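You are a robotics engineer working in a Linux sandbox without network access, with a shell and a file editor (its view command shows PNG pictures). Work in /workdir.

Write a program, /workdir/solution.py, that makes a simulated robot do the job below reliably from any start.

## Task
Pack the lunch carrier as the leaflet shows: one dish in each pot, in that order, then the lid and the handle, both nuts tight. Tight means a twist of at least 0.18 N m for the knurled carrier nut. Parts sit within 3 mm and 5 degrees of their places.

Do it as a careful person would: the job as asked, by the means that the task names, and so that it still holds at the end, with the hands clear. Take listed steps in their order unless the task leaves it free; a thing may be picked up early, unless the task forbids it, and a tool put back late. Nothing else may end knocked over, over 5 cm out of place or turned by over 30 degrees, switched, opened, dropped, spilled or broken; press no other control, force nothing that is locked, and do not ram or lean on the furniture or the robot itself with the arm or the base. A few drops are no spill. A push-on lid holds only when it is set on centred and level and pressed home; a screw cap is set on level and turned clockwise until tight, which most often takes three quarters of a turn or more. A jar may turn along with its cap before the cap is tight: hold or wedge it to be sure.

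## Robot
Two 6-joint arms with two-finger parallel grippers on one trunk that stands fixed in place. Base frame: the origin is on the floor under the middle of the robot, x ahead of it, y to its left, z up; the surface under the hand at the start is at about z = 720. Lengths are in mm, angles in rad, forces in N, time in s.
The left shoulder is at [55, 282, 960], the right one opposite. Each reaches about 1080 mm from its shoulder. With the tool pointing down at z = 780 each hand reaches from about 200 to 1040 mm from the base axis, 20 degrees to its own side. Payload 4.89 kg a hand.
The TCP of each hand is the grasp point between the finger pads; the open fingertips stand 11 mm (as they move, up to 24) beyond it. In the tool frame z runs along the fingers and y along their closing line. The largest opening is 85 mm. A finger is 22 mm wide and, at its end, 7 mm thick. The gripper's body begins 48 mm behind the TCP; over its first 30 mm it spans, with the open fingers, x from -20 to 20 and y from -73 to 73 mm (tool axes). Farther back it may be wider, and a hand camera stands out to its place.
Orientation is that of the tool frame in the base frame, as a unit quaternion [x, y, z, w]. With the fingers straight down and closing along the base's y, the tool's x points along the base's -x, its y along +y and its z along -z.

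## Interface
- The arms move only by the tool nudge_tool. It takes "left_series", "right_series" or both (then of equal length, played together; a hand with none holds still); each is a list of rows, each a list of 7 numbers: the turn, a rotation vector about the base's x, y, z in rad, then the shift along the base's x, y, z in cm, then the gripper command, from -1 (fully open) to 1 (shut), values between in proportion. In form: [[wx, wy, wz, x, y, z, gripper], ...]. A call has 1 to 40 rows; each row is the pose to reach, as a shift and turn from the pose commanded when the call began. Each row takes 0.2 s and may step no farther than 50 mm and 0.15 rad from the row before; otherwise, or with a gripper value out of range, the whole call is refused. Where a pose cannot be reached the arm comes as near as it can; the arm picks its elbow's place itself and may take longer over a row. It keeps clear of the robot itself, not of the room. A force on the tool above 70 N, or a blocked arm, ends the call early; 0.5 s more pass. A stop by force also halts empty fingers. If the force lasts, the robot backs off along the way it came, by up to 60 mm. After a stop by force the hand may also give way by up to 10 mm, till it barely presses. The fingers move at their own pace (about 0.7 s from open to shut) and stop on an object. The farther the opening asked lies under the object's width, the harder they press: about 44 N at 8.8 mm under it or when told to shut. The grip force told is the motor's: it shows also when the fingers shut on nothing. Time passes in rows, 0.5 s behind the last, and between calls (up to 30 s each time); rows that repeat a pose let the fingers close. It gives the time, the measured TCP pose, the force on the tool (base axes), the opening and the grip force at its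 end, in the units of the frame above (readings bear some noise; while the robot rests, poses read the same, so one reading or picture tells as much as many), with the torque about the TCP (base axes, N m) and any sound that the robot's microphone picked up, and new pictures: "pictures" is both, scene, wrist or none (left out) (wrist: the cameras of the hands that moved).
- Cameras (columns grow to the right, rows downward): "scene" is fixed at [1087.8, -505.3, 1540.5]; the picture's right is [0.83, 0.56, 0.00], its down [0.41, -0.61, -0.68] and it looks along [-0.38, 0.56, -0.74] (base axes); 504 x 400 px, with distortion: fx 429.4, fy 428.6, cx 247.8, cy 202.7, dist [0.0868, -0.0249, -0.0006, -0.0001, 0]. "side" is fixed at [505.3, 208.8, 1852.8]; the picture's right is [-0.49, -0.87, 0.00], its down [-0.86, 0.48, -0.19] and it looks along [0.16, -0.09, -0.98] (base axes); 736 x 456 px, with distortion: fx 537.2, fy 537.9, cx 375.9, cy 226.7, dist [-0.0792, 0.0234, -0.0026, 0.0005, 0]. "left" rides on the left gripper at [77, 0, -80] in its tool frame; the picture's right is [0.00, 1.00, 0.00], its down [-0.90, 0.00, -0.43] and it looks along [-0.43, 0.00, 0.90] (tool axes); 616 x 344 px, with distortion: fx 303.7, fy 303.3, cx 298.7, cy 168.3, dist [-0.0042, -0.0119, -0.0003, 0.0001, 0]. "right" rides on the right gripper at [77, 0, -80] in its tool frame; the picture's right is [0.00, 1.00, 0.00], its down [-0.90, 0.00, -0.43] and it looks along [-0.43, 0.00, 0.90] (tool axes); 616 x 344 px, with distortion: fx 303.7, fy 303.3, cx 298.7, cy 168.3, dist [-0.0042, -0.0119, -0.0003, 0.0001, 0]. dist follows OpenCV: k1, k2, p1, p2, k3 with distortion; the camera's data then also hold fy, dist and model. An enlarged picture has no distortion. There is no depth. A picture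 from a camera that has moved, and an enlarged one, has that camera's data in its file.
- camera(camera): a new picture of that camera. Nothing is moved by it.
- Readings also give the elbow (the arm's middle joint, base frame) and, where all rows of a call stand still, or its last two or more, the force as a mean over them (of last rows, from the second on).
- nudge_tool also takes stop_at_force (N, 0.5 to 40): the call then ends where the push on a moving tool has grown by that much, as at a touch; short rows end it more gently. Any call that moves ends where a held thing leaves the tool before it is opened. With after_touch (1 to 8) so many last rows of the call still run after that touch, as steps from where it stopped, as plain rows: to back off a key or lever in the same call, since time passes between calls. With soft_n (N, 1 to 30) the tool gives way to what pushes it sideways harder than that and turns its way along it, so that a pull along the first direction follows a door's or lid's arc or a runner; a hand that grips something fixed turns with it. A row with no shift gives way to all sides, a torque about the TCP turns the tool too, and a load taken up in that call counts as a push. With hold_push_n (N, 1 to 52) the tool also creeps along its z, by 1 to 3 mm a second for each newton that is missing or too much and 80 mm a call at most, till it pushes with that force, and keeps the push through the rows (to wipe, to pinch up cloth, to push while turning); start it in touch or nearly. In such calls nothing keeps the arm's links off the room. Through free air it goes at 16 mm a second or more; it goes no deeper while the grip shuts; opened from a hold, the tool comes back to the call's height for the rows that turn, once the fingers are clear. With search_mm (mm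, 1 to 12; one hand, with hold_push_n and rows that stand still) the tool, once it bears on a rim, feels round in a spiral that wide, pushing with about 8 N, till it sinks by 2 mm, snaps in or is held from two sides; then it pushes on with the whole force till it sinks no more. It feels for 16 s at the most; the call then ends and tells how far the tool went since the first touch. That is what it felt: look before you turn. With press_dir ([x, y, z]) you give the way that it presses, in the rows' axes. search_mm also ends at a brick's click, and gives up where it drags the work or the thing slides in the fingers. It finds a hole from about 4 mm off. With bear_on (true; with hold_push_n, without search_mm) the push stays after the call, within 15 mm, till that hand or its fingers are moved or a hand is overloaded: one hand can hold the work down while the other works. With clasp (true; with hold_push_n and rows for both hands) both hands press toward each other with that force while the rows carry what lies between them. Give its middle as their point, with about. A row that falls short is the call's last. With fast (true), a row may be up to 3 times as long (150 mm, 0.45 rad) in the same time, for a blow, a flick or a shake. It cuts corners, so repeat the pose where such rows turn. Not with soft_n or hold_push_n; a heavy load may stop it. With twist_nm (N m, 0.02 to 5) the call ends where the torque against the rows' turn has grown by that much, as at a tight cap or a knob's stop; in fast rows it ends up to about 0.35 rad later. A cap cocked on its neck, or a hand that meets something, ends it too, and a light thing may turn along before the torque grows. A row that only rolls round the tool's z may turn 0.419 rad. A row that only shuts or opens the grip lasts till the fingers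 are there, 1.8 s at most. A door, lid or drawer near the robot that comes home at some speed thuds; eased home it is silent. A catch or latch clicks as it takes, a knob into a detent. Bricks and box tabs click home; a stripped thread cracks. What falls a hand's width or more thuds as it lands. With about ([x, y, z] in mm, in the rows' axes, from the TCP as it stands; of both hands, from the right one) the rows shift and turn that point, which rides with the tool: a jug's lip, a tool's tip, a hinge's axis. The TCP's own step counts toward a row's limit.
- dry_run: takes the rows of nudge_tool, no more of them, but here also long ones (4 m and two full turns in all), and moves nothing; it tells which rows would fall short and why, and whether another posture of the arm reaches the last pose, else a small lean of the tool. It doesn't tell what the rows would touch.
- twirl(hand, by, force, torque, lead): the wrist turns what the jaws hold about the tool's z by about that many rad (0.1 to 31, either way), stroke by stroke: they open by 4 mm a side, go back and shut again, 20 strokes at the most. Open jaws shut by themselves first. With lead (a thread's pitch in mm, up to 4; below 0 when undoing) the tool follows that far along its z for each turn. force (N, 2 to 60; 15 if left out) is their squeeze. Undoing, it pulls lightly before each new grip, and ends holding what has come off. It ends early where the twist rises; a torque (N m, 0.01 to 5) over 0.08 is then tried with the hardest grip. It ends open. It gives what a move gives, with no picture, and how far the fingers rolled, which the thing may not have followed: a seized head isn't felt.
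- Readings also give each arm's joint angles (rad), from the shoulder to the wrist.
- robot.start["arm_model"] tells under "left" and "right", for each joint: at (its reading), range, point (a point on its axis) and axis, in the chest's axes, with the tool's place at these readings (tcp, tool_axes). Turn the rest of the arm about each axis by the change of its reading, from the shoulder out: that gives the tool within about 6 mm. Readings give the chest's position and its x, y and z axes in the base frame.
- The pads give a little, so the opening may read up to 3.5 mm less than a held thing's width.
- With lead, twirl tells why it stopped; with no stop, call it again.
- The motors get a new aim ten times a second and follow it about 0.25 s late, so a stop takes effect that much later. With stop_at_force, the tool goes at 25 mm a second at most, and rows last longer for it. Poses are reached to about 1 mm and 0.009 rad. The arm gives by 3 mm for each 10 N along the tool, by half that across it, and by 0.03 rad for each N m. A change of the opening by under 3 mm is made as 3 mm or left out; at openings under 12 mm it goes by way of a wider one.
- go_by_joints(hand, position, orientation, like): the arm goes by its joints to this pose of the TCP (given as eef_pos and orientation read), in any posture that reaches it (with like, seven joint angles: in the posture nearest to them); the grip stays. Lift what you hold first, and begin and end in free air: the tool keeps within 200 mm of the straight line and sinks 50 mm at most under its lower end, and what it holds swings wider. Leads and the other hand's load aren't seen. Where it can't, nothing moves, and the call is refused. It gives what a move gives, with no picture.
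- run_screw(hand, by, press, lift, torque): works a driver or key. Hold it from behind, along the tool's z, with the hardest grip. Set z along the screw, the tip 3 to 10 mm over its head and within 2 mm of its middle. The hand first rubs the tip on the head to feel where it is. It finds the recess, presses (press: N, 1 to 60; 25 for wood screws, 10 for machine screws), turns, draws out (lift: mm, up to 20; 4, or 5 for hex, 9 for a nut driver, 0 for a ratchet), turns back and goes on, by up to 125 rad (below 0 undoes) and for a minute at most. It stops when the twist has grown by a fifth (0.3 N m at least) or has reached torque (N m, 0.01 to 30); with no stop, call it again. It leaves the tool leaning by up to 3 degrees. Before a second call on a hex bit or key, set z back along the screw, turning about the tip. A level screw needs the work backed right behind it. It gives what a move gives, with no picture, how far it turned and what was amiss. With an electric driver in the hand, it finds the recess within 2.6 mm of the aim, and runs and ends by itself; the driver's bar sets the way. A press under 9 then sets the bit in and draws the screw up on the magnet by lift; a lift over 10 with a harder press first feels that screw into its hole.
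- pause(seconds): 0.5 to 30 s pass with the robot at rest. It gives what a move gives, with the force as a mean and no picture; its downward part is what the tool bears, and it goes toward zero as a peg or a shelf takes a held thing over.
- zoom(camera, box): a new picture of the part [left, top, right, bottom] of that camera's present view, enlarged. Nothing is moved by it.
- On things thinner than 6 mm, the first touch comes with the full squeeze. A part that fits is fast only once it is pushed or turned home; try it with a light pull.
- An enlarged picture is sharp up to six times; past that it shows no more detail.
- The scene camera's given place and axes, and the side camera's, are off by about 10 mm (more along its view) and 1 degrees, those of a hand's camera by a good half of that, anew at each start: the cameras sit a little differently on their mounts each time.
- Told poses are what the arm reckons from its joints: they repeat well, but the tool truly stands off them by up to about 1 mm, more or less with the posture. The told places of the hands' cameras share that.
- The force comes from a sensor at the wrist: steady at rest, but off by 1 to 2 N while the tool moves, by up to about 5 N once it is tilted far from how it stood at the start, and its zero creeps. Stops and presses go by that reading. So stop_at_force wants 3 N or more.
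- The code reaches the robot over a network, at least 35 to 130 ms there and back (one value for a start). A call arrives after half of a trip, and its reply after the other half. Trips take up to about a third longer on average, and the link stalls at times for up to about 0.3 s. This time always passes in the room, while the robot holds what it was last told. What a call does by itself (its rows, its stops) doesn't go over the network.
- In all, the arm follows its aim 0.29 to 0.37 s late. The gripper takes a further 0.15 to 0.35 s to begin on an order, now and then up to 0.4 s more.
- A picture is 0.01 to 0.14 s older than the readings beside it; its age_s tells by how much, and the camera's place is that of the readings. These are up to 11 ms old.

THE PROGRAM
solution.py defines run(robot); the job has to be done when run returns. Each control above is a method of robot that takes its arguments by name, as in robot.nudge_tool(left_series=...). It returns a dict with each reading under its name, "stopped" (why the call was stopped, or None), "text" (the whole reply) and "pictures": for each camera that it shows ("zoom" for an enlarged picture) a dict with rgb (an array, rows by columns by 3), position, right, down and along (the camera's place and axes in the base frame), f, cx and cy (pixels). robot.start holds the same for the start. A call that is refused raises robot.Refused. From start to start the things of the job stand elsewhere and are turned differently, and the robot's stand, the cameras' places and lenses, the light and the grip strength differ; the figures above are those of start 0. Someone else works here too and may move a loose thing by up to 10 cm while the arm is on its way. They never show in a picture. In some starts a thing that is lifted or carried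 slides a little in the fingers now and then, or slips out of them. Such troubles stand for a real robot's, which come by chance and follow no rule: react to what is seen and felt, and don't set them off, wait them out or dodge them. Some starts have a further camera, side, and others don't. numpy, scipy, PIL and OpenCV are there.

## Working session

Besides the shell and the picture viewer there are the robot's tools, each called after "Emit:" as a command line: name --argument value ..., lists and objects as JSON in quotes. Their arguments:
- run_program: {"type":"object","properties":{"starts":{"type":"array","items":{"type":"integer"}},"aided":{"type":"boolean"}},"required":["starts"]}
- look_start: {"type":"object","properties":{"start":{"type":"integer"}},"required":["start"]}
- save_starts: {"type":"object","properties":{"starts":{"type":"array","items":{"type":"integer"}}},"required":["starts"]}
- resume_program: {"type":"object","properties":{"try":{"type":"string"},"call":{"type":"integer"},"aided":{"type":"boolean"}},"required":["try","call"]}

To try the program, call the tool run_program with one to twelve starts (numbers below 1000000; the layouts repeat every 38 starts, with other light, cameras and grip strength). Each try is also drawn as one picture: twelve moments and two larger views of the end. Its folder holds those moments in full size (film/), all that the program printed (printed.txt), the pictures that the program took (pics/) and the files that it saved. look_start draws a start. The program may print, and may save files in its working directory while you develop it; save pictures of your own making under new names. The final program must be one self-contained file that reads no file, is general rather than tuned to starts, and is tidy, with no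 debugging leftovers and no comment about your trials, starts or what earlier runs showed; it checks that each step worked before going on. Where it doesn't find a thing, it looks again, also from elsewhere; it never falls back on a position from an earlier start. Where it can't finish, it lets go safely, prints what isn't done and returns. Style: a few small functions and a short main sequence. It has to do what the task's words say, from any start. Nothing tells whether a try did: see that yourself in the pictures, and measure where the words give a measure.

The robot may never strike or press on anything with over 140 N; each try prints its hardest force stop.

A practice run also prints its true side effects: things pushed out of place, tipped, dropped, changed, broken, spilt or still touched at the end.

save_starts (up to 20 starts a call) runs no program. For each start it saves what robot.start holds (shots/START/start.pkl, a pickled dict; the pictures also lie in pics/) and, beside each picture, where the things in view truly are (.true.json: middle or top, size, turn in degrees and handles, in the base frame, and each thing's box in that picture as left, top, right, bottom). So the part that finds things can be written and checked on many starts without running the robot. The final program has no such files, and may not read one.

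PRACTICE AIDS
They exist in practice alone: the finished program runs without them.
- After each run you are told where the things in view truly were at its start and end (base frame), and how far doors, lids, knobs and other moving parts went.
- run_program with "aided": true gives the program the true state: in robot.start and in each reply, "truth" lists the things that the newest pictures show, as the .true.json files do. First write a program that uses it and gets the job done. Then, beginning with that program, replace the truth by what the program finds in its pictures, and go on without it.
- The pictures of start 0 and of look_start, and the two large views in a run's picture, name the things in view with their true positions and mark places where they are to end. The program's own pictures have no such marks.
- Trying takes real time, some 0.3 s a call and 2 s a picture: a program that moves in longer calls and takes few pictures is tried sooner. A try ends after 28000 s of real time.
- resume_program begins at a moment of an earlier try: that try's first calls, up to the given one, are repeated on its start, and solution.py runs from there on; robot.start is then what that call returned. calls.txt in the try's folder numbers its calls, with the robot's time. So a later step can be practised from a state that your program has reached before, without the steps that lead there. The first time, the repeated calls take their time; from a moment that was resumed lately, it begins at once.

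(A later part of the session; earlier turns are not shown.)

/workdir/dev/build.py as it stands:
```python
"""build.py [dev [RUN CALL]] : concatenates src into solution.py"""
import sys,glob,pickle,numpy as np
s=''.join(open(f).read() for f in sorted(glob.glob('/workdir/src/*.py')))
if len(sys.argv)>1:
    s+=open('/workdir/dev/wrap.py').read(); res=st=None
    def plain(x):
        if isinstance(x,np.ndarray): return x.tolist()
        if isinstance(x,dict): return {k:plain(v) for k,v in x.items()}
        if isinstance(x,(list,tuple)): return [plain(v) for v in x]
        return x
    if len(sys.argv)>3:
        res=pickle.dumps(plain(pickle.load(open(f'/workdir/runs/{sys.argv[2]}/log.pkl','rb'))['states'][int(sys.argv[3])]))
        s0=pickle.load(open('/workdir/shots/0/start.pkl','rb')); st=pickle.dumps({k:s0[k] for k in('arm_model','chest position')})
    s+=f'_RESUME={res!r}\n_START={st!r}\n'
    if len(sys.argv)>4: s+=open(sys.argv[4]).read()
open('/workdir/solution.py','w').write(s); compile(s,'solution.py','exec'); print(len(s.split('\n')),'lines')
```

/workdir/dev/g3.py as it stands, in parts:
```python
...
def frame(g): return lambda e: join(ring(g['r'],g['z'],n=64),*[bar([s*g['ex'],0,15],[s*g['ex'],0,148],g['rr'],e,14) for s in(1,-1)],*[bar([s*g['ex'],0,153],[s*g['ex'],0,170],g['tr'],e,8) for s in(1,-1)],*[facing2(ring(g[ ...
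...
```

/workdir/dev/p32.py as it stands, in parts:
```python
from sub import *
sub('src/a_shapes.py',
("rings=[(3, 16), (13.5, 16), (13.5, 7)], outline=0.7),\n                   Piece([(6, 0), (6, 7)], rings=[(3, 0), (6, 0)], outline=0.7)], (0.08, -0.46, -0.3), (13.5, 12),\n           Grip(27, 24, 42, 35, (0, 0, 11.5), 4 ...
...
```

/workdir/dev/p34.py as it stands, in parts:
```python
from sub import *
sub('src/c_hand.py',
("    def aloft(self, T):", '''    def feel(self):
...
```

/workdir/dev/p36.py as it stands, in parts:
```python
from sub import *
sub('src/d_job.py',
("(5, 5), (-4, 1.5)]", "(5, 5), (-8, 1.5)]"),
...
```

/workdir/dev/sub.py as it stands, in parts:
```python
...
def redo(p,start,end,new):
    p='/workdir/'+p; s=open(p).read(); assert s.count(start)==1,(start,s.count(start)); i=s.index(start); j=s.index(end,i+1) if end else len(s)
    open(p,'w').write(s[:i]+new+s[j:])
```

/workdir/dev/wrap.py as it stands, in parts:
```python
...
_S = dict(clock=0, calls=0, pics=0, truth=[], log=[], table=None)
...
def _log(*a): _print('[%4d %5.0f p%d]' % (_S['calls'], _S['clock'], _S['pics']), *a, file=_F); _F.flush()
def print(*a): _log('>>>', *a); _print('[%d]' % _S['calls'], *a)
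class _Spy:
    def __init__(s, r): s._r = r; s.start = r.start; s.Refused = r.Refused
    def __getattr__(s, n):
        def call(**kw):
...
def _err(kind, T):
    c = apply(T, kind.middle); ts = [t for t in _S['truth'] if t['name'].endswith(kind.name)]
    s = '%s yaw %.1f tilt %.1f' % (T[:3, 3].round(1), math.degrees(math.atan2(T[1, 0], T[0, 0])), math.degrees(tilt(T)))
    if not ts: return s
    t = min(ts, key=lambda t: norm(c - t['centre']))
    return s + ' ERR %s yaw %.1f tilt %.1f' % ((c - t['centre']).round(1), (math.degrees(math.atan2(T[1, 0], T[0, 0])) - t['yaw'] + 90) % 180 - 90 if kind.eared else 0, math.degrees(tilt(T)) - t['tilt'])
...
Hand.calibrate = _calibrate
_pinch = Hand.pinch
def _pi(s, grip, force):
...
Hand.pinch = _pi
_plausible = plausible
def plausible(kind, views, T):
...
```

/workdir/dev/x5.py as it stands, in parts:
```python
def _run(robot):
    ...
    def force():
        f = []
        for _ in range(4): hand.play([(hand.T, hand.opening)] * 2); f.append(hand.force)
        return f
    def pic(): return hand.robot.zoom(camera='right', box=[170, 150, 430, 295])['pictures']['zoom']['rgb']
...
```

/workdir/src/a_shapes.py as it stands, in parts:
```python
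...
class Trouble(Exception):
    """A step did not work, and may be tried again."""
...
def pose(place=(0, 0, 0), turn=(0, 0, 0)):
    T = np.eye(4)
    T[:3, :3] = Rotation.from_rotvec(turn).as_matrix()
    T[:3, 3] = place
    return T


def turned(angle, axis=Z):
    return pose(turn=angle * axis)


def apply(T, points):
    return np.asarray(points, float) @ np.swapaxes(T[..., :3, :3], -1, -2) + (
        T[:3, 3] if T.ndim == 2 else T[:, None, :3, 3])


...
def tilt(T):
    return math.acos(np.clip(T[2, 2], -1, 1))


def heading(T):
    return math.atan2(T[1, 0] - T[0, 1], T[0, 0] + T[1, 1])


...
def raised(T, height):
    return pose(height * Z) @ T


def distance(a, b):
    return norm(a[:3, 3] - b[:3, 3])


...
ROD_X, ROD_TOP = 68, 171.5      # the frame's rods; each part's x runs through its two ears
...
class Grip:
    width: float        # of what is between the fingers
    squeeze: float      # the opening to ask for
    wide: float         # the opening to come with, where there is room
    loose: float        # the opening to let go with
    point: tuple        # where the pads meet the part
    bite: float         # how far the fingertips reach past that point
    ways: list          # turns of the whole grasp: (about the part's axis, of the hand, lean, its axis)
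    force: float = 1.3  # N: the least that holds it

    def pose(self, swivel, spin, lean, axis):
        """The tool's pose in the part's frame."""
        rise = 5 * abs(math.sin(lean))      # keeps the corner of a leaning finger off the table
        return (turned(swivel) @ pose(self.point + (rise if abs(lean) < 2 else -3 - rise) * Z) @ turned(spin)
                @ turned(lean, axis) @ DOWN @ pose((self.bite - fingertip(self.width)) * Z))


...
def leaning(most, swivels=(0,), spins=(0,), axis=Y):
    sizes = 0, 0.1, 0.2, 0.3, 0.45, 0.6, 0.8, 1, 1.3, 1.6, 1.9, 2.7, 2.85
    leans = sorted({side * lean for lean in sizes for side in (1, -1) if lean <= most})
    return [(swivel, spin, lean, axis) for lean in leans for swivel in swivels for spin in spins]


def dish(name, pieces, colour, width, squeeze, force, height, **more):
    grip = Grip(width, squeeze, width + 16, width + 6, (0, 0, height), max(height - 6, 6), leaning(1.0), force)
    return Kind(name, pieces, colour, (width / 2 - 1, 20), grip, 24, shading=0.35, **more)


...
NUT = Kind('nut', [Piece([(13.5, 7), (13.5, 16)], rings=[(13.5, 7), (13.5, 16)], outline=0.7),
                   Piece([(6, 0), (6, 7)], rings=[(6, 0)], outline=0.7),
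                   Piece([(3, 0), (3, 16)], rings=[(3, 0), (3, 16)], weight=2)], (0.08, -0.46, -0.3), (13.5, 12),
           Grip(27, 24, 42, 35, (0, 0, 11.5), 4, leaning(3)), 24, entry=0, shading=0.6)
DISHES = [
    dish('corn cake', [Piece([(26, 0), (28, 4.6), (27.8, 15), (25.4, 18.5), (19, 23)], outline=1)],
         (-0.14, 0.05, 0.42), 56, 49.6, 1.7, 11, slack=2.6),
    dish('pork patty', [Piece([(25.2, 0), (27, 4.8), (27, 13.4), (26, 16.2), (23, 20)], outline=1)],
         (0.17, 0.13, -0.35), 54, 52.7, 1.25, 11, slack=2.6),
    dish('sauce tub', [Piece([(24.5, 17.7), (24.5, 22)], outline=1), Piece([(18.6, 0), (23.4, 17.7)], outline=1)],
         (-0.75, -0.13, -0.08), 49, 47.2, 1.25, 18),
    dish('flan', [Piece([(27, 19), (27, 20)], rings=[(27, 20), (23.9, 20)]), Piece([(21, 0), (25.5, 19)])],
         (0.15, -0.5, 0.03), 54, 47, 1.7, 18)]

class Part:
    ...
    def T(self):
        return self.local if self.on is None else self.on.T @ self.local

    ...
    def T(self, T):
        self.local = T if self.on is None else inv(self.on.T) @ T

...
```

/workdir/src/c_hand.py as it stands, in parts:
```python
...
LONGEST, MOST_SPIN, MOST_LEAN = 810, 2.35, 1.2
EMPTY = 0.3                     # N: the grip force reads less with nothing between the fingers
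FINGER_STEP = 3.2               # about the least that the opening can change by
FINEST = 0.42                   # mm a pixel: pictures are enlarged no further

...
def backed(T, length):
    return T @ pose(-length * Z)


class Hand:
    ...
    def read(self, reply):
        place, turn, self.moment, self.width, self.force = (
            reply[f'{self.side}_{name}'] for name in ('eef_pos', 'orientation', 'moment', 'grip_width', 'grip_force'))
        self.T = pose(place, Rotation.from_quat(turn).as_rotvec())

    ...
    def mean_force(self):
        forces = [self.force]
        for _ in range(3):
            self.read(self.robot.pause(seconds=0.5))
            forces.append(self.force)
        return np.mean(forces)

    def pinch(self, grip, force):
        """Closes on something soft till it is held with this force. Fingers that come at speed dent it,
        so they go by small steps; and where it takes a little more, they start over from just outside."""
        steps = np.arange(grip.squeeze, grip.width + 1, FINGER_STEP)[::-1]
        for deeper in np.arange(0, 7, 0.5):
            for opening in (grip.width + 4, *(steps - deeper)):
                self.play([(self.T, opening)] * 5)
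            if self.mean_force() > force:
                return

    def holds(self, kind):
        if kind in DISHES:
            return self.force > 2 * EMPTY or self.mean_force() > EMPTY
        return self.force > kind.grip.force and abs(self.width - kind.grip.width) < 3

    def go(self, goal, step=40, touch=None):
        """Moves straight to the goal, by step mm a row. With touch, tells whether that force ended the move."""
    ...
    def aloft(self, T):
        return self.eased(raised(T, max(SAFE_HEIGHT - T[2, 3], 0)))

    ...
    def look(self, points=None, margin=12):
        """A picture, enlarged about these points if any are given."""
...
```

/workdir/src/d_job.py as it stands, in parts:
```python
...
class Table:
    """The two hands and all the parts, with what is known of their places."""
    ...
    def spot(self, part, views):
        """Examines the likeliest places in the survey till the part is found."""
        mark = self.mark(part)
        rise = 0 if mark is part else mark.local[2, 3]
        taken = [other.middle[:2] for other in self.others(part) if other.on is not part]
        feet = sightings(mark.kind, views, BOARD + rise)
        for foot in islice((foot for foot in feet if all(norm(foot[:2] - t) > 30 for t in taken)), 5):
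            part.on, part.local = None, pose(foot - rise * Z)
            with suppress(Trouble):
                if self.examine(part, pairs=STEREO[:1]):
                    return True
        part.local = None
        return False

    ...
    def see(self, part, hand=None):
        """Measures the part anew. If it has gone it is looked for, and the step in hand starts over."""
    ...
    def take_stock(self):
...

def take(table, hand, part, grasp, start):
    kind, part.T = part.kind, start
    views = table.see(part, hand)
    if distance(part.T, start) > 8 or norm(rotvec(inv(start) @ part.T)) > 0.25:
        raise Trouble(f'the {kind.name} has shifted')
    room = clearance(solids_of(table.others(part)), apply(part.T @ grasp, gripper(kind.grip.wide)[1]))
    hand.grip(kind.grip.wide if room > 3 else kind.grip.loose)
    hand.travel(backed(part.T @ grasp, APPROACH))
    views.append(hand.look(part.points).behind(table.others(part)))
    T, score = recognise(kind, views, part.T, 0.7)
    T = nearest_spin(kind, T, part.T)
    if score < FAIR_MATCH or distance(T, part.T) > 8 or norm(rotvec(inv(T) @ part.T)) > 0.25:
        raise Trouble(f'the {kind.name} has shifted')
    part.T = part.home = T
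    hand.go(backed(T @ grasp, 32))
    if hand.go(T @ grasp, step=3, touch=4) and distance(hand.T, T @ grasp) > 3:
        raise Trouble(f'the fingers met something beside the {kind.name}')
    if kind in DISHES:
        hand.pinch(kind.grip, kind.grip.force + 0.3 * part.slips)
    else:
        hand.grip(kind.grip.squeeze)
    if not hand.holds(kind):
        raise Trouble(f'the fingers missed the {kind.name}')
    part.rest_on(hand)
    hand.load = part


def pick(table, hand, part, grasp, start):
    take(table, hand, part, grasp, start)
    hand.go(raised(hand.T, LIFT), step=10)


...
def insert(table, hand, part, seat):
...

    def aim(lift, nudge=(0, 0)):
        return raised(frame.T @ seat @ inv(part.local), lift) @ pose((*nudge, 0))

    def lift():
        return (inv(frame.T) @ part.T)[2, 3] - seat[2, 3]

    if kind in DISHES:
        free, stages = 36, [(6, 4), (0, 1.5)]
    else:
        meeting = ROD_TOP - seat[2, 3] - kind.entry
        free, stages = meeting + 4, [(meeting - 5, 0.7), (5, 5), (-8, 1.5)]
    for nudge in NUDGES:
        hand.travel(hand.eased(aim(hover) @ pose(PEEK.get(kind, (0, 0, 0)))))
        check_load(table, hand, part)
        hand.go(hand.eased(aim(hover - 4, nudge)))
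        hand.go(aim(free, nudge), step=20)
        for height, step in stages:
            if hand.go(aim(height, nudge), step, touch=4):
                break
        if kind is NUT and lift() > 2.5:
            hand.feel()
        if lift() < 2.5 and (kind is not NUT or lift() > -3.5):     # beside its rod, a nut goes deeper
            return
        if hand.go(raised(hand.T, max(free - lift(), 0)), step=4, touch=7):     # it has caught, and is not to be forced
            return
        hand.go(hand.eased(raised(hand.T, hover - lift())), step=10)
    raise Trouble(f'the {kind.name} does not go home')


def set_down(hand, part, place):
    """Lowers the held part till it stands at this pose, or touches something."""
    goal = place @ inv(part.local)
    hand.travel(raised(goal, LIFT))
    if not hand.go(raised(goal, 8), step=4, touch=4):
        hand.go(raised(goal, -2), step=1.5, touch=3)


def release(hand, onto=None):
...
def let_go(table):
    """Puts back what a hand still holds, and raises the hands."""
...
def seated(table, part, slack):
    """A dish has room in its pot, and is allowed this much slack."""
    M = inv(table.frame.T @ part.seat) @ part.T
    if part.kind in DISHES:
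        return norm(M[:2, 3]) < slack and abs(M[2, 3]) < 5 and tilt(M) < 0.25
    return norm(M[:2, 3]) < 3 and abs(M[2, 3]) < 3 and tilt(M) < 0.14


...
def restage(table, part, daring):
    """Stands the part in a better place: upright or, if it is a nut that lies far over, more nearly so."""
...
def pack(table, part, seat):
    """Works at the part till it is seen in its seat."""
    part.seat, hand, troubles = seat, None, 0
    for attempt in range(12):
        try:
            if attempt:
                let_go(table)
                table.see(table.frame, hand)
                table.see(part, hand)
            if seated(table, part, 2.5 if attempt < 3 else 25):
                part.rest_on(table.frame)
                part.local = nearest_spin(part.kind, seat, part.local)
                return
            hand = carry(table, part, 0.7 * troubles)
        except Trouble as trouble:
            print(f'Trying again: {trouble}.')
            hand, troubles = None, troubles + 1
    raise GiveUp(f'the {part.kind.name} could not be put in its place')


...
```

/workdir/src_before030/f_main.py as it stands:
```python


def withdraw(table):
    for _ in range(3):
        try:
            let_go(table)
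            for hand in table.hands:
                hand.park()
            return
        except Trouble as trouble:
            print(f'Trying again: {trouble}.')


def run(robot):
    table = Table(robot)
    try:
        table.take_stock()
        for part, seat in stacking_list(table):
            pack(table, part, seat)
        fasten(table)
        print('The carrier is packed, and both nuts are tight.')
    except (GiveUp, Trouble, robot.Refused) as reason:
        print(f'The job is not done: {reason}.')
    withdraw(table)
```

```bash
cd /workdir && cp -r src src_before041 && cat dev/sub.py && cat > dev/p41.py <<'E'
import re
def sub(f,a,b):
    s=open('/workdir/src/'+f).read(); assert s.count(a)==1,(f,a,s.count(a)); open('/workdir/src/'+f,'w').write(s.replace(a,b))
sub('a_shapes.py','''    force: float = 1.3  # N: the least that holds it
''','''    wedged: bool        # whether the fingers are set to their gap first, and then slid down over it
''')
sub('a_shapes.py','''    wedged: bool        # whether the fingers are set to their gap first, and then slid down over it
''','''    wedged: bool = False    # the fingers are set to their gap first, and then slid down over it
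''')
sub('a_shapes.py','''def dish(name, pieces, colour, width, squeeze, force, height, **more):
    grip = Grip(width, squeeze, width + 16, width + 6, (0, 0, height), max(height - 6, 6), leaning(1.0), force)
''','''def dish(name, pieces, colour, width, squeeze, height, wedged=False, **more):
    grip = Grip(width, squeeze, width + 16, width + 6, (0, 0, height), height - 6 + (height < 12), leaning(1.0), wedged)
''')
sub('a_shapes.py','height - 6 + (height < 12), leaning','max(height - 6, 6), leaning')
sub('a_shapes.py','56, 49.6, 1.7, 11, slack','56, 50.5, 11, slack')
sub('a_shapes.py','54, 52.7, 1.25, 11, slack','54, 51.5, 11, wedged=True, slack')
sub('a_shapes.py','49, 47.2, 1.25, 18)','49, 47, 18)')
sub('a_shapes.py','54, 47, 1.7, 18)','54, 48.5, 18)')
sub('c_hand.py','''EMPTY = 0.3                     # N: the grip force reads less with nothing between the fingers
FINGER_STEP = 3.2               # about the least that the opening can change by
''','''EMPTY, LIGHT = 0.3, 1.15        # N of grip: with nothing between the fingers, and the least that carries a dish
''')
s=open('/workdir/src/c_hand.py').read(); a=s.index('    def pinch('); b=s.index('    def holds(')
open('/workdir/src/c_hand.py','w').write(s[:a]+s[b:])
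sub('c_hand.py','self.force > kind.grip.force and','self.force > LIGHT and')
sub('d_job.py','''def take(table, hand, part, grasp, start):
''','''def pinch(hand, part, at):
    """Takes a dish no harder than it takes to carry it. Fingers that tighten while they touch it
    would dent it, so each try starts from open."""
    grip = part.kind.grip
    gap = grip.squeeze - 0.4 * min(part.slips, 2)
    for _ in range(6):
        hand.grip(grip.loose)
        if grip.wedged:
            hand.go(pose(18 * part.T[:3, 2]) @ at, step=6)
        hand.grip(gap)
        if grip.wedged and hand.go(at, step=1.5, touch=6) and distance(hand.T, at) > 4:
            gap += 0.6
        elif hand.mean_force() < LIGHT:
            gap -= 0.8
        else:
            return
    raise Trouble(f'the fingers got no hold on the {part.kind.name}')


def take(table, hand, part, grasp, start):
''')
sub('d_job.py','hand.pinch(kind.grip, kind.grip.force + 0.3 * part.slips)','pinch(hand, part, T @ grasp)')
sub('d_job.py','''        if lift() < 2.5 and (kind is not NUT or lift() > -3.5):     # beside its rod, a nut goes deeper
''','''        if lift() < (8 if kind in DISHES else 2.5) and (kind is not NUT or lift() > -3.5):
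''')
sub('d_job.py','''        free, stages = 36, [(6, 4), (0, 1.5)]
    else:
        meeting = ROD_TOP - seat[2, 3] - kind.entry
        free, stages = meeting + 4, [(meeting - 5, 0.7), (5, 5), (-8, 1.5)]
''','''        free, stages = 36, [(6, 4), (0, 1.5)]
    else:
        meeting = ROD_TOP - seat[2, 3] - kind.entry
        free, stages = meeting + 4, [(meeting - 5, 0.7), (5, 5), (-8, 1.5)]
    # A dish may have sagged in the fingers and touch down early; a nut beside its rod goes too deep.
    lowest, highest = -3.5 if kind is NUT else -math.inf, 8 if kind in DISHES else 2.5
''')
sub('d_job.py','''        if lift() < (8 if kind in DISHES else 2.5) and (kind is not NUT or lift() > -3.5):
''','''        if lowest < lift() < highest:
''')
sub('d_job.py','if kind is NUT and lift() > 2.5:','if kind is NUT and lift() > highest:')
sub('d_job.py','''    """A dish has room in its pot, and is allowed this much slack."""
    M = inv(table.frame.T @ part.seat) @ part.T
    if part.kind in DISHES:
        return norm(M[:2, 3]) < slack and abs(M[2, 3]) < 5 and tilt(M) < 0.25
    return norm(M[:2, 3]) < 3 and abs(M[2, 3]) < 3 and tilt(M) < 0.14
''','''    """Whether the part is in its seat. A dish has room in its pot, and is allowed this much slack."""
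    seat = table.frame.T @ part.seat
    M = inv(seat) @ part.T
    if part.kind not in DISHES:
        return norm(M[:2, 3]) < 3 and abs(M[2, 3]) < 3 and tilt(M) < 0.14
    x, y, z = part.middle - apply(seat, part.kind.middle)
    if math.hypot(x, y) > 28 or abs(z) > 8 or tilt(M) > 1:
        return False
    part.T = pose((x, y, 0)) @ seat     # on the pot's flat floor it can only stand level
    return math.hypot(x, y) < slack
''')
sub('d_job.py','seated(table, part, 2.5 if attempt < 3 else 25)','seated(table, part, 2.5 if attempt < 3 else 5 if attempt < 6 else 28)')
s=open('/workdir/dev/wrap.py').read()
a=s.index('_pinch = Hand.pinch'); b=s.index('_plausible = plausible')
s=s[:a]+'''_pinch = pinch
def pinch(hand, part, at):
    n = _S['calls']; _S['mf'] = []
    try: _pinch(hand, part, at)
    finally: _log('   pinch', part.kind.name, 'opening %.1f' % hand.opening, 'width', hand.width, 'forces', np.round(_S['mf'], 2), 'short %.1f' % distance(hand.T, at), 'calls', _S['calls'] - n)
_mean_force = Hand.mean_force
def _mf(s):
    f = _mean_force(s); _S.setdefault('mf', []).append(f); return f
Hand.mean_force = _mf
'''+s[b:]
open('/workdir/dev/wrap.py','w').write(s)
E
python dev/p41.py && python dev/build.py && grep -n "grip.force\|FINGER_STEP" solution.py; python -m pyflakes solution.py 2>/dev/null
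```

```text
def sub(p,*pairs):
    p='/workdir/'+p; s=open(p).read()
    for a,b in pairs:
        assert s.count(a)==1,(p,a,s.count(a)); s=s.replace(a,b)
    open(p,'w').write(s)
def redo(p,start,end,new):
    p='/workdir/'+p; s=open(p).read(); assert s.count(start)==1,(start,s.count(start)); i=s.index(start); j=s.index(end,i+1) if end else len(s)
    open(p,'w').write(s[:i]+new+s[j:])
1333 lines
601:            reply[f'{self.side}_{name}'] for name in ('eef_pos', 'orientation', 'moment', 'grip_width', 'grip_force'))
```

```bash
cd /workdir && cat > dev/x15.py <<'E'
def _run(robot):
    table = Table(robot); table.take_stock(); patty = table.dishes[1]; hand = table.hands[1]
    def report(tag, part):
        hand.look(part.points); print(tag, 'w', hand.width, 'F %.2f' % hand.mean_force(), _err(part.kind, part.T))
    restage(table, patty, 0); table.see(patty); print('restaged', _err(patty.kind, patty.T))
    for part, lean in ((patty, 0.2), (patty, -0.45), (patty, 0.8), (table.dishes[0], 0), (table.dishes[3], 0.1), (table.dishes[2], 0)):
        try:
            table.see(part, hand); start = part.T @ turned(-heading(part.T))
            pick(table, hand, part, part.kind.grip.pose(0, 0, lean, Y), start); report('lean %.2f %s' % (lean, part.kind.name), part)
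            hand.go(hand.aloft(hand.T)); report('   aloft', part)
            set_down(hand, part, part.home); release(hand)
        except Trouble as t: print('TROUBLE', t); let_go(table)
E
python dev/build.py dev 032_start196 98 dev/x15.py
```

```text
1474 lines
```

Emit:
resume_program --try "032_start196" --call 99 --aided true

```text
start 196: the program crashed; ended at 223 s after 45 calls; force stops 0; side effects: none; picture: runs/041_start196/film.png
truly, at the start (base frame, mm): lunch carrier frame middle [855.0, -7.0, 816.0], turned -90.0 degrees; carrier pot middle [877.0, 168.0, 749.0], turned -90.0 degrees; thick corn cake middle [685.0, -342.0, 742.0], turned -64.0 degrees; carrier pot middle [733.0, 168.0, 749.0], turned -90.0 degrees; pork patty middle [849.0, -455.0, 739.0], turned -83.0 degrees; carrier pot middle [920.0, 373.0, 749.0], turned -46.0 degrees; green sauce tub middle [858.0, -175.0, 741.0], turned -128.0 degrees; carrier pot middle [720.0, 441.0, 748.0], turned 30.0 degrees; little caramel flan middle [745.0, -433.0, 744.0], turned -162.0 degrees; carrier lid middle [733.0, -172.0, 744.0], turned -90.0 degrees; carrier handle middle [720.0, -7.0, 760.0], turned -90.0 degrees; knurled carrier nut middle [874.0, -246.0, 738.0], turned 55.0 degrees; knurled carrier nut middle [931.0, -273.0, 738.0], turned -29.0 degrees; green serving mat middle [805.0, -352.0, 732.0], turned -90.0 degrees; lunch board middle [805.0, -7.0, 725.0], turned -90.0 degrees
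truly, at the end (base frame, mm): lunch carrier frame middle [855.0, -7.0, 816.0], turned -90.0 degrees; carrier pot middle [877.0, 168.0, 749.0], turned -90.0 degrees; thick corn cake middle [685.0, -342.0, 742.0], turned -64.0 degrees; carrier pot middle [733.0, 168.0, 749.0], turned -90.0 degrees; pork patty middle [922.0, -199.0, 741.0], turned -53.0 degrees; carrier pot middle [920.0, 373.0, 749.0], turned -47.0 degrees; green sauce tub middle [858.0, -175.0, 741.0], turned -128.0 degrees; carrier pot middle [720.0, 441.0, 748.0], turned 30.0 degrees; little caramel flan middle [745.0, -432.0, 744.0], turned -162.0 degrees; carrier lid middle [733.0, -172.0, 744.0], turned -90.0 degrees; carrier handle middle [720.0, -7.0, 760.0], turned -90.0 degrees; knurled carrier nut middle [874.0, -246.0, 738.0], turned 55.0 degrees; knurled carrier nut middle [931.0, -273.0, 738.0], turned -29.0 degrees; green serving mat middle [805.0, -351.0, 732.0], turned -90.0 degrees; lunch carrier leaflet middle [1139.0, -36.0, 853.0], turned -101.0 degrees; lunch board middle [805.0, -7.0, 725.0], turned -90.0 degrees
[31] restaged [ 922.4 -199.3  729.6] yaw -0.1 tilt 0.0 ERR [ 0.4 -0.3 -1.4] yaw 0.0 tilt 0.0
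[42] TROUBLE the right arm fell short
[43] END 223 s
Traceback (most recent call last):
  File "solution.py", line 1470, in _run
    pick(table, hand, part, part.kind.grip.pose(0, 0, lean, Y), start); report('lean %.2f %s' % (lean, part.kind.name), part)
    ~~~~^^^^^^^^^^^^^^^^^^^^^^^^^^^^^^^^^^^^^^^^^^^^^^^^^^^^^^^^^^^^^^
  File "solution.py", line 968, in pick
    take(table, hand, part, grasp, start)
    ~~~~^^^^^^^^^^^^^^^^^^^^^^^^^^^^^^^^^
  File "solution.py", line 947, in take
    hand.travel(backed(part.T @ grasp, APPROACH))
    ~~~~~~~~~~~^^^^^^^^^^^^^^^^^^^^^^^^^^^^^^^^^^
  File "solution.py", line 688, in travel
    self.go(goal)
    ~~~~~~~^^^^^^
  File "solution.py", line 672, in go
    raise Trouble(f'the {self.side} arm fell short')
<run_path>.Trouble: the right arm fell short

During handling of the above exception, another exception occurred:

Traceback (most recent call last):
  File "solution.py", line 1457, in run
    try: _run(_Spy(robot))
         ~~~~^^^^^^^^^^^^^
  File "solution.py", line 1473, in _run
    except Trouble as t: print('TROUBLE', t); let_go(table)
                                              ~~~~~~^^^^^^^
  File "solution.py", line 1072, in let_go
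    hand.go(backed(hand.T, 25), step=10)
    ~~~~~~~^^^^^^^^^^^^^^^^^^^^^^^^^^^^^
  File "solution.py", line 672, in go
    raise Trouble(f'the {self.side} arm fell short')
<run_path>.Trouble: the right arm fell short
```

```bash
cd /workdir; cut -c1-220 runs/041_start196/log.txt; grep -n -B3 -A6 "fell short" runs/032_start195/log.txt runs/032_start191/log.txt | cut -c1-240 | head -50
```

```text
[   0     0 p0] PLAN pork patty 6 ('right', array([ 0.46, -0.05, -0.55]), array([ 0. , -0.1,  0. ])) 6.3s
[   4   164 p2]  see pork patty right match 0.98 [ 849.5 -449.7  729.9] yaw -35.6 tilt 29.2 ERR [ 0.8  0.4 -0.3] yaw 0.0 tilt 4.2 0.0s
[   8   170 p3]  see pork patty right match 0.97 [ 849.7 -449.8  729.6] yaw -28.0 tilt 28.3 ERR [ 0.9  0.5 -0.6] yaw 0.0 tilt 3.3 0.0s
[  17   185 p3]    pinch pork patty opening 51.5 width 51.9 forces [1.65] short 0.6 calls 7
[  23   198 p3]    release pork patty [ 922.63 -199.05  728.66] gf 3.1
[  31   210 p5]  see pork patty right match 0.98 [ 922.4 -199.3  729.6] yaw 5.0 tilt 0.0 ERR [ 0.4 -0.3 -1.4] yaw 0.0 tilt 0.0 0.0s
[  31   210 p5] >>> restaged [ 922.4 -199.3  729.6] yaw -0.1 tilt 0.0 ERR [ 0.4 -0.3 -1.4] yaw 0.0 tilt 0.0
[  35   213 p7]  see pork patty right match 0.99 [ 922.6 -199.2  729.4] yaw -12.6 tilt 0.0 ERR [ 0.6 -0.2 -1.6] yaw 0.0 tilt 0.0 0.0s
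[  39   217 p9]  see pork patty right match 0.98 [ 922.4 -199.3  729.7] yaw -9.0 tilt 0.0 ERR [ 0.4 -0.3 -1.3] yaw 0.0 tilt 0.0 0.0s
[  42   221 p9]    stop right  [936.8, -199.7, 920.4] [0.4, 0.2, 1.0] 69.9 ['right hand out of reach, approached as far as the arm can: row 3 (row 3: joint 3 at its end (1 is at the shoulder); short by 32.0 mm and 0.07 r
[  42   221 p9] >>> TROUBLE the right arm fell short
[  43   223 p9]    stop right  [934.7, -201.1, 936.3] [0.2, 0.2, 0.2] 69.9 ['right hand out of reach, approached as far as the arm can: row 3 (row 3: joint 3 at its end (1 is at the shoulder); short by 9.0 mm and 0.0 rad
[  43   223 p9] >>> END 223 s
runs/032_start195/log.txt-103-[ 400   640 p119]  see pot left match 0.90 [754.6  -7.1 836.9] yaw 90.9 tilt 0.0 ERR [-0.4 -0.1 -1.4] yaw -0.1 tilt 0.0 0.2s
runs/032_start195/log.txt-104-[ 400   640 p119]    carrier 0.79 [754.7  -7.2 729.1] yaw -89.8 tilt 0.0 ERR [-0.3 -0.2 -1.1] yaw 0.2 tilt 0.0
runs/032_start195/log.txt-105-[ 403   646 p120]    stop left  [467.5, -269.4, 985.1] [3.7, 17.7, -0.8] 84.5 ['left hand out of reach, approached as far as the arm can: row 2 (row 2: the arm would meet the other arm; short by 11.0 mm and 0.0
runs/032_start195/log.txt:106:[ 403   646 p120] >>> Trying again: the left arm fell short.
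runs/032_start195/log.txt-107-[ 408   655 p122]  see pot right match 0.88 [754.2  -6.6 837. ] yaw 91.0 tilt 0.0 ERR [-0.8  0.4 -1.3] yaw -0.0 tilt 0.0 0.2s
runs/032_start195/log.txt-108-[ 408   655 p122]    carrier 0.78 [754.3  -6.7 729.2] yaw -89.8 tilt 0.0 ERR [-0.7  0.3 -1. ] yaw 0.2 tilt 0.0
runs/032_start195/log.txt-109-[ 412   661 p124]  see flan right match 0.92 [ 550.4 -351.8  726.8] yaw 7.3 tilt 20.3 ERR [-1.   0.3  0.2] yaw 0.0 tilt 1.3 0.1s
runs/032_start195/log.txt-110-[ 412   661 p124] PLAN flan 1 ('right', array([-0.01, -0.35, -0.  ]), array([-0.  , -0.  ,  0.79])) 1.8s
runs/032_start195/log.txt-111-[ 416   668 p126]  see pot right match 0.89 [754.   -6.7 837.5] yaw 91.0 tilt 0.0 ERR [-1.   0.3 -0.8] yaw -0.0 tilt 0.0 0.2s
runs/032_start195/log.txt-112-[ 416   668 p126]    carrier 0.81 [754.1  -6.7 729.7] yaw -89.8 tilt 0.0 ERR [-0.9  0.3 -0.5] yaw 0.2 tilt 0.0
--
runs/032_start191/log.txt-120-[ 534   862 p134] PLAN pork patty 1 None 1.0s
runs/032_start191/log.txt-121-[ 534   862 p134] PLAN pork patty 6 ('left', array([-0.  ,  0.05, -0.51]), array([ 0.16,  0.58, -0.26])) 2.4s
runs/032_start191/log.txt-122-[ 538   870 p136]  see pork patty left match 0.80 [797.6  -2.5 775.1] yaw -33.9 tilt 45.2 ERR [ 0.3  1.8 -4.8] yaw 0.0 tilt 45.2 0.7s
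runs/032_start191/log.txt:123:[ 541   876 p136] >>> Trying again: the left arm fell short.
runs/032_start191/log.txt:124:[ 543   879 p136] >>> Trying again: the left arm fell short.
runs/032_start191/log.txt-125-[ 551   892 p138]  see pot right match 0.89 [790.7  -0.9 769.6] yaw 91.2 tilt 0.0 ERR [ 0.7  0.1 -0.7] yaw 0.2 tilt 0.0 0.1s
runs/032_start191/log.txt-126-[ 551   892 p138]    carrier 0.86 [790.8  -0.9 729.9] yaw -88.8 tilt 0.0 ERR [ 0.8  0.1 -0.4] yaw 0.2 tilt 0.0
runs/032_start191/log.txt-127-[ 556   902 p140]  see pork patty left match 0.82 [797.6  -2.6 775.2] yaw -51.8 tilt 44.9 ERR [ 0.4  1.7 -4.7] yaw 0.0 tilt 44.9 0.7s
runs/032_start191/log.txt-128-[ 556   902 p140] PLAN pork patty 1 None 0.9s
runs/032_start191/log.txt-129-[ 556   902 p140] PLAN pork patty 6 ('right', array([ 0.01,  0.01, -0.49]), array([ 0.8 ,  0.  , -1.57])) 1.7s
runs/032_start191/log.txt-130-[ 561   914 p142]  see pork patty right match 0.69 [797.9  -2.7 775.4] yaw -36.2 tilt 48.8 ERR [ 0.2  1.6 -5. ] yaw 0.0 tilt 48.8 0.6s
```

```bash
cd /workdir && PYTHONPATH=dev:$PYTHONPATH python - <<'E'
from sub import sub
sub('src/d_job.py',('''            hand.go(backed(hand.T, 25), step=10)
''','''            with suppress(Trouble):
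                hand.go(backed(hand.T, 25), step=10)
'''))
sub('dev/x15.py',('(patty, 0.2), (patty, -0.45), (patty, 0.8)','(patty, -0.2), (patty, -0.45), (patty, -0.8)'),('(table.dishes[3], 0.1)','(table.dishes[3], -0.1)'))
E
python dev/build.py dev 032_start196 98 dev/x15.py
```

```text
1475 lines
```

Emit:
resume_program --try "032_start196" --call 99 --aided true

```text
start 196: the program ran to its end; ended at 514 s after 261 calls; force stops 0; side effects: none; picture: runs/042_start196/film.png
truly, at the start (base frame, mm): lunch carrier frame middle [855.0, -7.0, 816.0], turned -90.0 degrees; carrier pot middle [877.0, 168.0, 749.0], turned -90.0 degrees; thick corn cake middle [685.0, -342.0, 742.0], turned -64.0 degrees; carrier pot middle [733.0, 168.0, 749.0], turned -90.0 degrees; pork patty middle [849.0, -455.0, 739.0], turned -83.0 degrees; carrier pot middle [920.0, 373.0, 749.0], turned -46.0 degrees; green sauce tub middle [858.0, -175.0, 741.0], turned -128.0 degrees; carrier pot middle [720.0, 441.0, 748.0], turned 30.0 degrees; little caramel flan middle [745.0, -433.0, 744.0], turned -162.0 degrees; carrier lid middle [733.0, -172.0, 744.0], turned -90.0 degrees; carrier handle middle [720.0, -7.0, 760.0], turned -90.0 degrees; knurled carrier nut middle [874.0, -246.0, 738.0], turned 55.0 degrees; knurled carrier nut middle [931.0, -273.0, 738.0], turned -29.0 degrees; green serving mat middle [805.0, -352.0, 732.0], turned -90.0 degrees; lunch board middle [805.0, -7.0, 725.0], turned -90.0 degrees
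truly, at the end (base frame, mm): lunch carrier frame middle [855.0, -7.0, 816.0], turned -90.0 degrees; carrier pot middle [877.0, 168.0, 749.0], turned -90.0 degrees; thick corn cake middle [686.0, -342.0, 742.0], turned -63.0 degrees; carrier pot middle [733.0, 168.0, 749.0], turned -90.0 degrees; pork patty middle [924.0, -200.0, 741.0], turned -54.0 degrees; carrier pot middle [920.0, 373.0, 749.0], turned -46.0 degrees; green sauce tub middle [858.0, -176.0, 741.0], turned -128.0 degrees; carrier pot middle [720.0, 441.0, 748.0], turned 30.0 degrees; little caramel flan middle [745.0, -432.0, 744.0], turned -162.0 degrees; carrier lid middle [733.0, -172.0, 744.0], turned -90.0 degrees; carrier handle middle [720.0, -7.0, 760.0], turned -90.0 degrees; knurled carrier nut middle [874.0, -246.0, 738.0], turned 55.0 degrees; knurled carrier nut middle [931.0, -273.0, 738.0], turned -29.0 degrees; green serving mat middle [805.0, -351.0, 732.0], turned -90.0 degrees; lunch board middle [805.0, -7.0, 725.0], turned -90.0 degrees; lunch carrier leaflet middle [1139.0, -36.0, 853.0], turned -101.0 degrees
[31] restaged [ 922.6 -200.   728.9] yaw -0.2 tilt 0.0 ERR [ 0.6  0.  -2.1] yaw 0.0 tilt 0.0
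[57] lean -0.20 pork patty w 51.9 F 2.00 [ 922.8 -200.4  768.6] yaw -0.0 tilt 0.0 ERR [ 0.8 -0.4 -1.4] yaw 0.0 tilt 0.0
[62]    aloft w 51.9 F 2.08 [ 922.6 -200.3  958.6] yaw -0.0 tilt 0.0 ERR [ 1.6 -0.3 -1.4] yaw 0.0 tilt 0.0
[95] lean -0.45 pork patty w 51.6 F 1.17 [ 922.9 -199.6  768.5] yaw 0.0 tilt 0.0 ERR [ 0.9 -0.6 -2.5] yaw 0.0 tilt 0.0
[100]    aloft w 51.6 F 1.30 [ 922.9 -199.4  956.5] yaw 0.0 tilt 0.0 ERR [ 0.9  0.6 -2.5] yaw 0.0 tilt 0.0
[146] lean -0.80 pork patty w 49.5 F 1.20 [ 923.5 -200.   769.5] yaw 0.1 tilt 0.0 ERR [-1.5  1.  -1.5] yaw 0.0 tilt 0.0
[151]    aloft w 49.5 F 1.57 [ 923.2 -200.1  960.6] yaw 0.1 tilt 0.0 ERR [-0.8  0.9 -1.4] yaw 0.0 tilt 0.0
[181] TROUBLE the corn cake slipped out of the fingers
[211] lean -0.10 flan w 47.7 F 1.57 [ 745.3 -432.6  773.9] yaw 0.0 tilt 0.0 ERR [ 0.3  0.4 -0.1] yaw 0.0 tilt 0.0
[216]    aloft w 47.7 F 1.67 [ 745.5 -432.5  958.4] yaw 0.0 tilt 0.0 ERR [0.5 0.5 0.4] yaw 0.0 tilt 0.0
[247] lean 0.00 sauce tub w 48.0 F 3.25 [ 858.8 -175.1  768.7] yaw 0.0 tilt 0.0 ERR [ 0.8  0.9 -1.3] yaw 0.0 tilt 0.0
[252]    aloft w 48.0 F 3.23 [ 859.4 -175.   958.2] yaw 0.0 tilt 0.0 ERR [ 1.4  1.  -0.8] yaw 0.0 tilt 0.0
[259] END 514 s
```

```bash
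cd /workdir; grep -E "pinch|stop|>>>|corn" runs/042_start196/log.txt | cut -c1-230
```

```text
[  17   185 p3]    pinch pork patty opening 51.5 width 51.6 forces [1.65] short 0.8 calls 7
[  31   208 p5] >>> restaged [ 922.6 -200.   728.9] yaw -0.2 tilt 0.0 ERR [ 0.6  0.  -2.1] yaw 0.0 tilt 0.0
[  52   235 p10]    pinch pork patty opening 51.5 width 51.9 forces [2.] short 0.2 calls 7
[  57   240 p11] >>> lean -0.20 pork patty w 51.9 F 2.00 [ 922.8 -200.4  768.6] yaw -0.0 tilt 0.0 ERR [ 0.8 -0.4 -1.4] yaw 0.0 tilt 0.0
[  62   245 p12] >>>    aloft w 51.9 F 2.08 [ 922.6 -200.3  958.6] yaw -0.0 tilt 0.0 ERR [ 1.6 -0.3 -1.4] yaw 0.0 tilt 0.0
[  65   252 p12]    stop right stopped in row 8 (right hand): the force on the tool changed [920.0, -200.0, 755.3] [1.4, 0.6, 1.4] 51.9 []
[  87   284 p17]    stop right stopped in row 14 (right hand): the force on the tool change [916.4, -199.7, 756.9] [0.7, 1.5, 0.8] 50.4 []
[  90   287 p17]    pinch pork patty opening 51.5 width 51.6 forces [1.95] short 2.6 calls 7
[  95   292 p18] >>> lean -0.45 pork patty w 51.6 F 1.17 [ 922.9 -199.6  768.5] yaw 0.0 tilt 0.0 ERR [ 0.9 -0.6 -2.5] yaw 0.0 tilt 0.0
[ 100   297 p19] >>>    aloft w 51.6 F 1.30 [ 922.9 -199.4  956.5] yaw 0.0 tilt 0.0 ERR [ 0.9  0.6 -2.5] yaw 0.0 tilt 0.0
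[ 141   361 p24]    pinch pork patty opening 49.9 width 50.1 forces [0.85 0.6  2.05] short 0.4 calls 20
[ 146   366 p25] >>> lean -0.80 pork patty w 49.5 F 1.20 [ 923.5 -200.   769.5] yaw 0.1 tilt 0.0 ERR [-1.5  1.  -1.5] yaw 0.0 tilt 0.0
[ 151   371 p26] >>>    aloft w 49.5 F 1.57 [ 923.2 -200.1  960.6] yaw 0.1 tilt 0.0 ERR [-0.8  0.9 -1.4] yaw 0.0 tilt 0.0
[ 154   378 p26]    stop right stopped in row 8 (right hand): the force on the tool changed [911.5, -199.0, 752.8] [1.0, 1.4, 1.2] 50.1 []
[ 162   389 p28]  see corn cake right match 0.96 [ 685.2 -341.6  733.2] yaw 5.2 tilt 0.0 ERR [0.2 0.4 2.7] yaw 0.0 tilt -5.0 0.0s
[ 166   392 p30]  see corn cake right match 0.97 [ 685.8 -341.7  732.1] yaw -5.8 tilt 0.0 ERR [0.8 0.3 1.6] yaw 0.0 tilt -5.0 0.0s
[ 170   397 p31]  see corn cake right match 0.97 [ 685.8 -341.8  732.3] yaw -3.1 tilt 0.0 ERR [0.8 0.2 1.8] yaw 0.0 tilt -5.0 0.1s
[ 174   405 p31]    stop right stopped in row 2 (right hand): the held thing left the tool; [685.4, -341.7, 756.6] [1.5, 0.7, 0.6] 50.7 []
[ 177   408 p31]    pinch corn cake opening 50.5 width 50.7 forces [1.2] short 0.6 calls 5
[ 181   413 p31] >>> TROUBLE the corn cake slipped out of the fingers
[ 203   440 p36]    stop right stopped in row 2 (right hand): the held thing left the tool; [745.2, -432.4, 760.3] [1.1, 1.0, 0.8] 49.5 []
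[ 206   444 p36]    pinch flan opening 48.5 width 48.0 forces [2.15] short 0.6 calls 5
[ 211   449 p37] >>> lean -0.10 flan w 47.7 F 1.57 [ 745.3 -432.6  773.9] yaw 0.0 tilt 0.0 ERR [ 0.3  0.4 -0.1] yaw 0.0 tilt 0.0
[ 216   454 p38] >>>    aloft w 47.7 F 1.67 [ 745.5 -432.5  958.4] yaw 0.0 tilt 0.0 ERR [0.5 0.5 0.4] yaw 0.0 tilt 0.0
[ 242   490 p43]    pinch sauce tub opening 47.0 width 48.0 forces [3.78] short 0.5 calls 5
[ 247   495 p44] >>> lean 0.00 sauce tub w 48.0 F 3.25 [ 858.8 -175.1  768.7] yaw 0.0 tilt 0.0 ERR [ 0.8  0.9 -1.3] yaw 0.0 tilt 0.0
[ 252   500 p45] >>>    aloft w 48.0 F 3.23 [ 859.4 -175.   958.2] yaw 0.0 tilt 0.0 ERR [ 1.4  1.  -0.8] yaw 0.0 tilt 0.0
[ 255   507 p45]    stop right stopped in row 8 (right hand): the force on the tool changed [858.9, -175.5, 755.8] [1.1, 0.5, 1.6] 48.0 []
[ 259   514 p45] >>> END 514 s
```

```bash
cd /workdir && PYTHONPATH=dev:$PYTHONPATH python - <<'E'
from sub import sub, redo
redo('src/d_job.py','def pinch(','def take(','''def pinch(hand, part, at):
    """Takes a dish no harder than it takes to carry it, as felt just off the table.
    Fingers that tighten while they touch it would dent it, so each try starts from open."""
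    grip = part.kind.grip
    gap = grip.squeeze - 0.4 * min(part.slips, 2)
    for _ in range(5):
        hand.grip(grip.loose)
        hand.go(pose(18 * grip.wedged * part.T[:3, 2]) @ at, step=4, touch=4)
        hand.grip(gap)
        if grip.wedged and hand.go(at, step=1.5, touch=6) and distance(hand.T, at) > 4:
            gap += 0.6
            continue
        low = hand.T
        hand.go(raised(low, 12), step=4)
        force = hand.mean_force()
        if force > LIGHT:
            part.T = hand.T @ inv(low) @ part.T
            return
        if force > EMPTY:
            hand.go(low, step=3, touch=3)
        gap -= 0.8
    raise Trouble(f'the fingers got no hold on the {part.kind.name}')


''')
sub('src/c_hand.py',('0.3, 1.15 ','0.3, 1.25 '),('for _ in range(3):\n            self.read(self.robot.pause','for _ in range(4):\n            self.read(self.robot.pause'))
sub('src/f_main.py',('''    except (GiveUp, Trouble, robot.Refused) as reason:
''','''    except Exception as reason:     # whatever it was, the hands are to let go safely
'''))
sub('dev/wrap.py',('''def print(*a): _log('>>>', *a); _print('[%d]' % _S['calls'], *a)''','''def print(*a):
    _log('>>>', *a); _print('[%d]' % _S['calls'], *a); e = _sys.exc_info()[1]
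    if e is not None and not isinstance(e, (Trouble, GiveUp)):
        import traceback; _print(traceback.format_exc())'''),
("'short %.1f' % distance(hand.T, at)","'short %.1f' % (distance(hand.T, at) - 12)"))
sub('dev/x15.py',('''    restage(table, patty, 0); table.see(patty); print('restaged', _err(patty.kind, patty.T))
''',''),('((patty, -0.2), (patty, -0.45), (patty, -0.8), (table.dishes[0], 0), (table.dishes[3], -0.1), (table.dishes[2], 0))','[(table.dishes[0], 0)] * 3'),
("            hand.go(hand.aloft(hand.T)); report('   aloft', part)\n",""))
E
python dev/build.py dev 032_start196 98 dev/x15.py; cat dev/x15.py
```

```text
1481 lines
def _run(robot):
    table = Table(robot); table.take_stock(); patty = table.dishes[1]; hand = table.hands[1]
    def report(tag, part):
        hand.look(part.points); print(tag, 'w', hand.width, 'F %.2f' % hand.mean_force(), _err(part.kind, part.T))
    for part, lean in [(table.dishes[0], 0)] * 3:
        try:
            table.see(part, hand); start = part.T @ turned(-heading(part.T))
            pick(table, hand, part, part.kind.grip.pose(0, 0, lean, Y), start); report('lean %.2f %s' % (lean, part.kind.name), part)
            set_down(hand, part, part.home); release(hand)
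        except Trouble as t: print('TROUBLE', t); let_go(table)
```

Emit:
resume_program --try "032_start196" --call 99 --aided true

```text
start 196: the program ran to its end; ended at 328 s after 138 calls; force stops 0; side effects: none; picture: runs/043_start196/film.png
truly, at the start (base frame, mm): lunch carrier frame middle [855.0, -7.0, 816.0], turned -90.0 degrees; carrier pot middle [877.0, 168.0, 749.0], turned -90.0 degrees; thick corn cake middle [685.0, -342.0, 742.0], turned -64.0 degrees; carrier pot middle [733.0, 168.0, 749.0], turned -90.0 degrees; pork patty middle [849.0, -455.0, 739.0], turned -83.0 degrees; carrier pot middle [920.0, 373.0, 749.0], turned -46.0 degrees; green sauce tub middle [858.0, -175.0, 741.0], turned -128.0 degrees; carrier pot middle [720.0, 441.0, 748.0], turned 30.0 degrees; little caramel flan middle [745.0, -433.0, 744.0], turned -162.0 degrees; carrier lid middle [733.0, -172.0, 744.0], turned -90.0 degrees; carrier handle middle [720.0, -7.0, 760.0], turned -90.0 degrees; knurled carrier nut middle [874.0, -246.0, 738.0], turned 55.0 degrees; knurled carrier nut middle [931.0, -273.0, 738.0], turned -29.0 degrees; green serving mat middle [805.0, -352.0, 732.0], turned -90.0 degrees; lunch board middle [805.0, -7.0, 725.0], turned -90.0 degrees
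truly, at the end (base frame, mm): lunch carrier frame middle [855.0, -7.0, 816.0], turned -90.0 degrees; carrier pot middle [877.0, 168.0, 749.0], turned -90.0 degrees; thick corn cake middle [689.0, -341.0, 742.0], turned -63.0 degrees; carrier pot middle [733.0, 168.0, 749.0], turned -90.0 degrees; pork patty middle [849.0, -455.0, 739.0], turned -84.0 degrees; carrier pot middle [920.0, 373.0, 749.0], turned -47.0 degrees; green sauce tub middle [858.0, -175.0, 741.0], turned -128.0 degrees; carrier pot middle [720.0, 441.0, 748.0], turned 30.0 degrees; little caramel flan middle [746.0, -433.0, 744.0], turned -162.0 degrees; carrier lid middle [733.0, -172.0, 744.0], turned -90.0 degrees; carrier handle middle [720.0, -7.0, 760.0], turned -90.0 degrees; knurled carrier nut middle [874.0, -246.0, 738.0], turned 55.0 degrees; knurled carrier nut middle [931.0, -273.0, 738.0], turned -29.0 degrees; green serving mat middle [806.0, -352.0, 732.0], turned -90.0 degrees; lunch board middle [805.0, -7.0, 725.0], turned -90.0 degrees
[55] lean 0.00 corn cake w 48.3 F 1.62 [ 685.5 -341.9  783.4] yaw -0.0 tilt 0.1 ERR [-2.5 -0.9  0.9] yaw 0.0 tilt -5.9
[90] lean 0.00 corn cake w 49.5 F 1.18 [ 689.5 -341.2  782.9] yaw 0.0 tilt 0.0 ERR [ 1.5 -1.2  0.4] yaw 0.0 tilt -6.0
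[129] lean 0.00 corn cake w 49.5 F 1.30 [ 690.  -340.8  783.9] yaw -0.0 tilt 0.1 ERR [2.  0.2 0.4] yaw 0.0 tilt -5.9
[136] END 328 s
```

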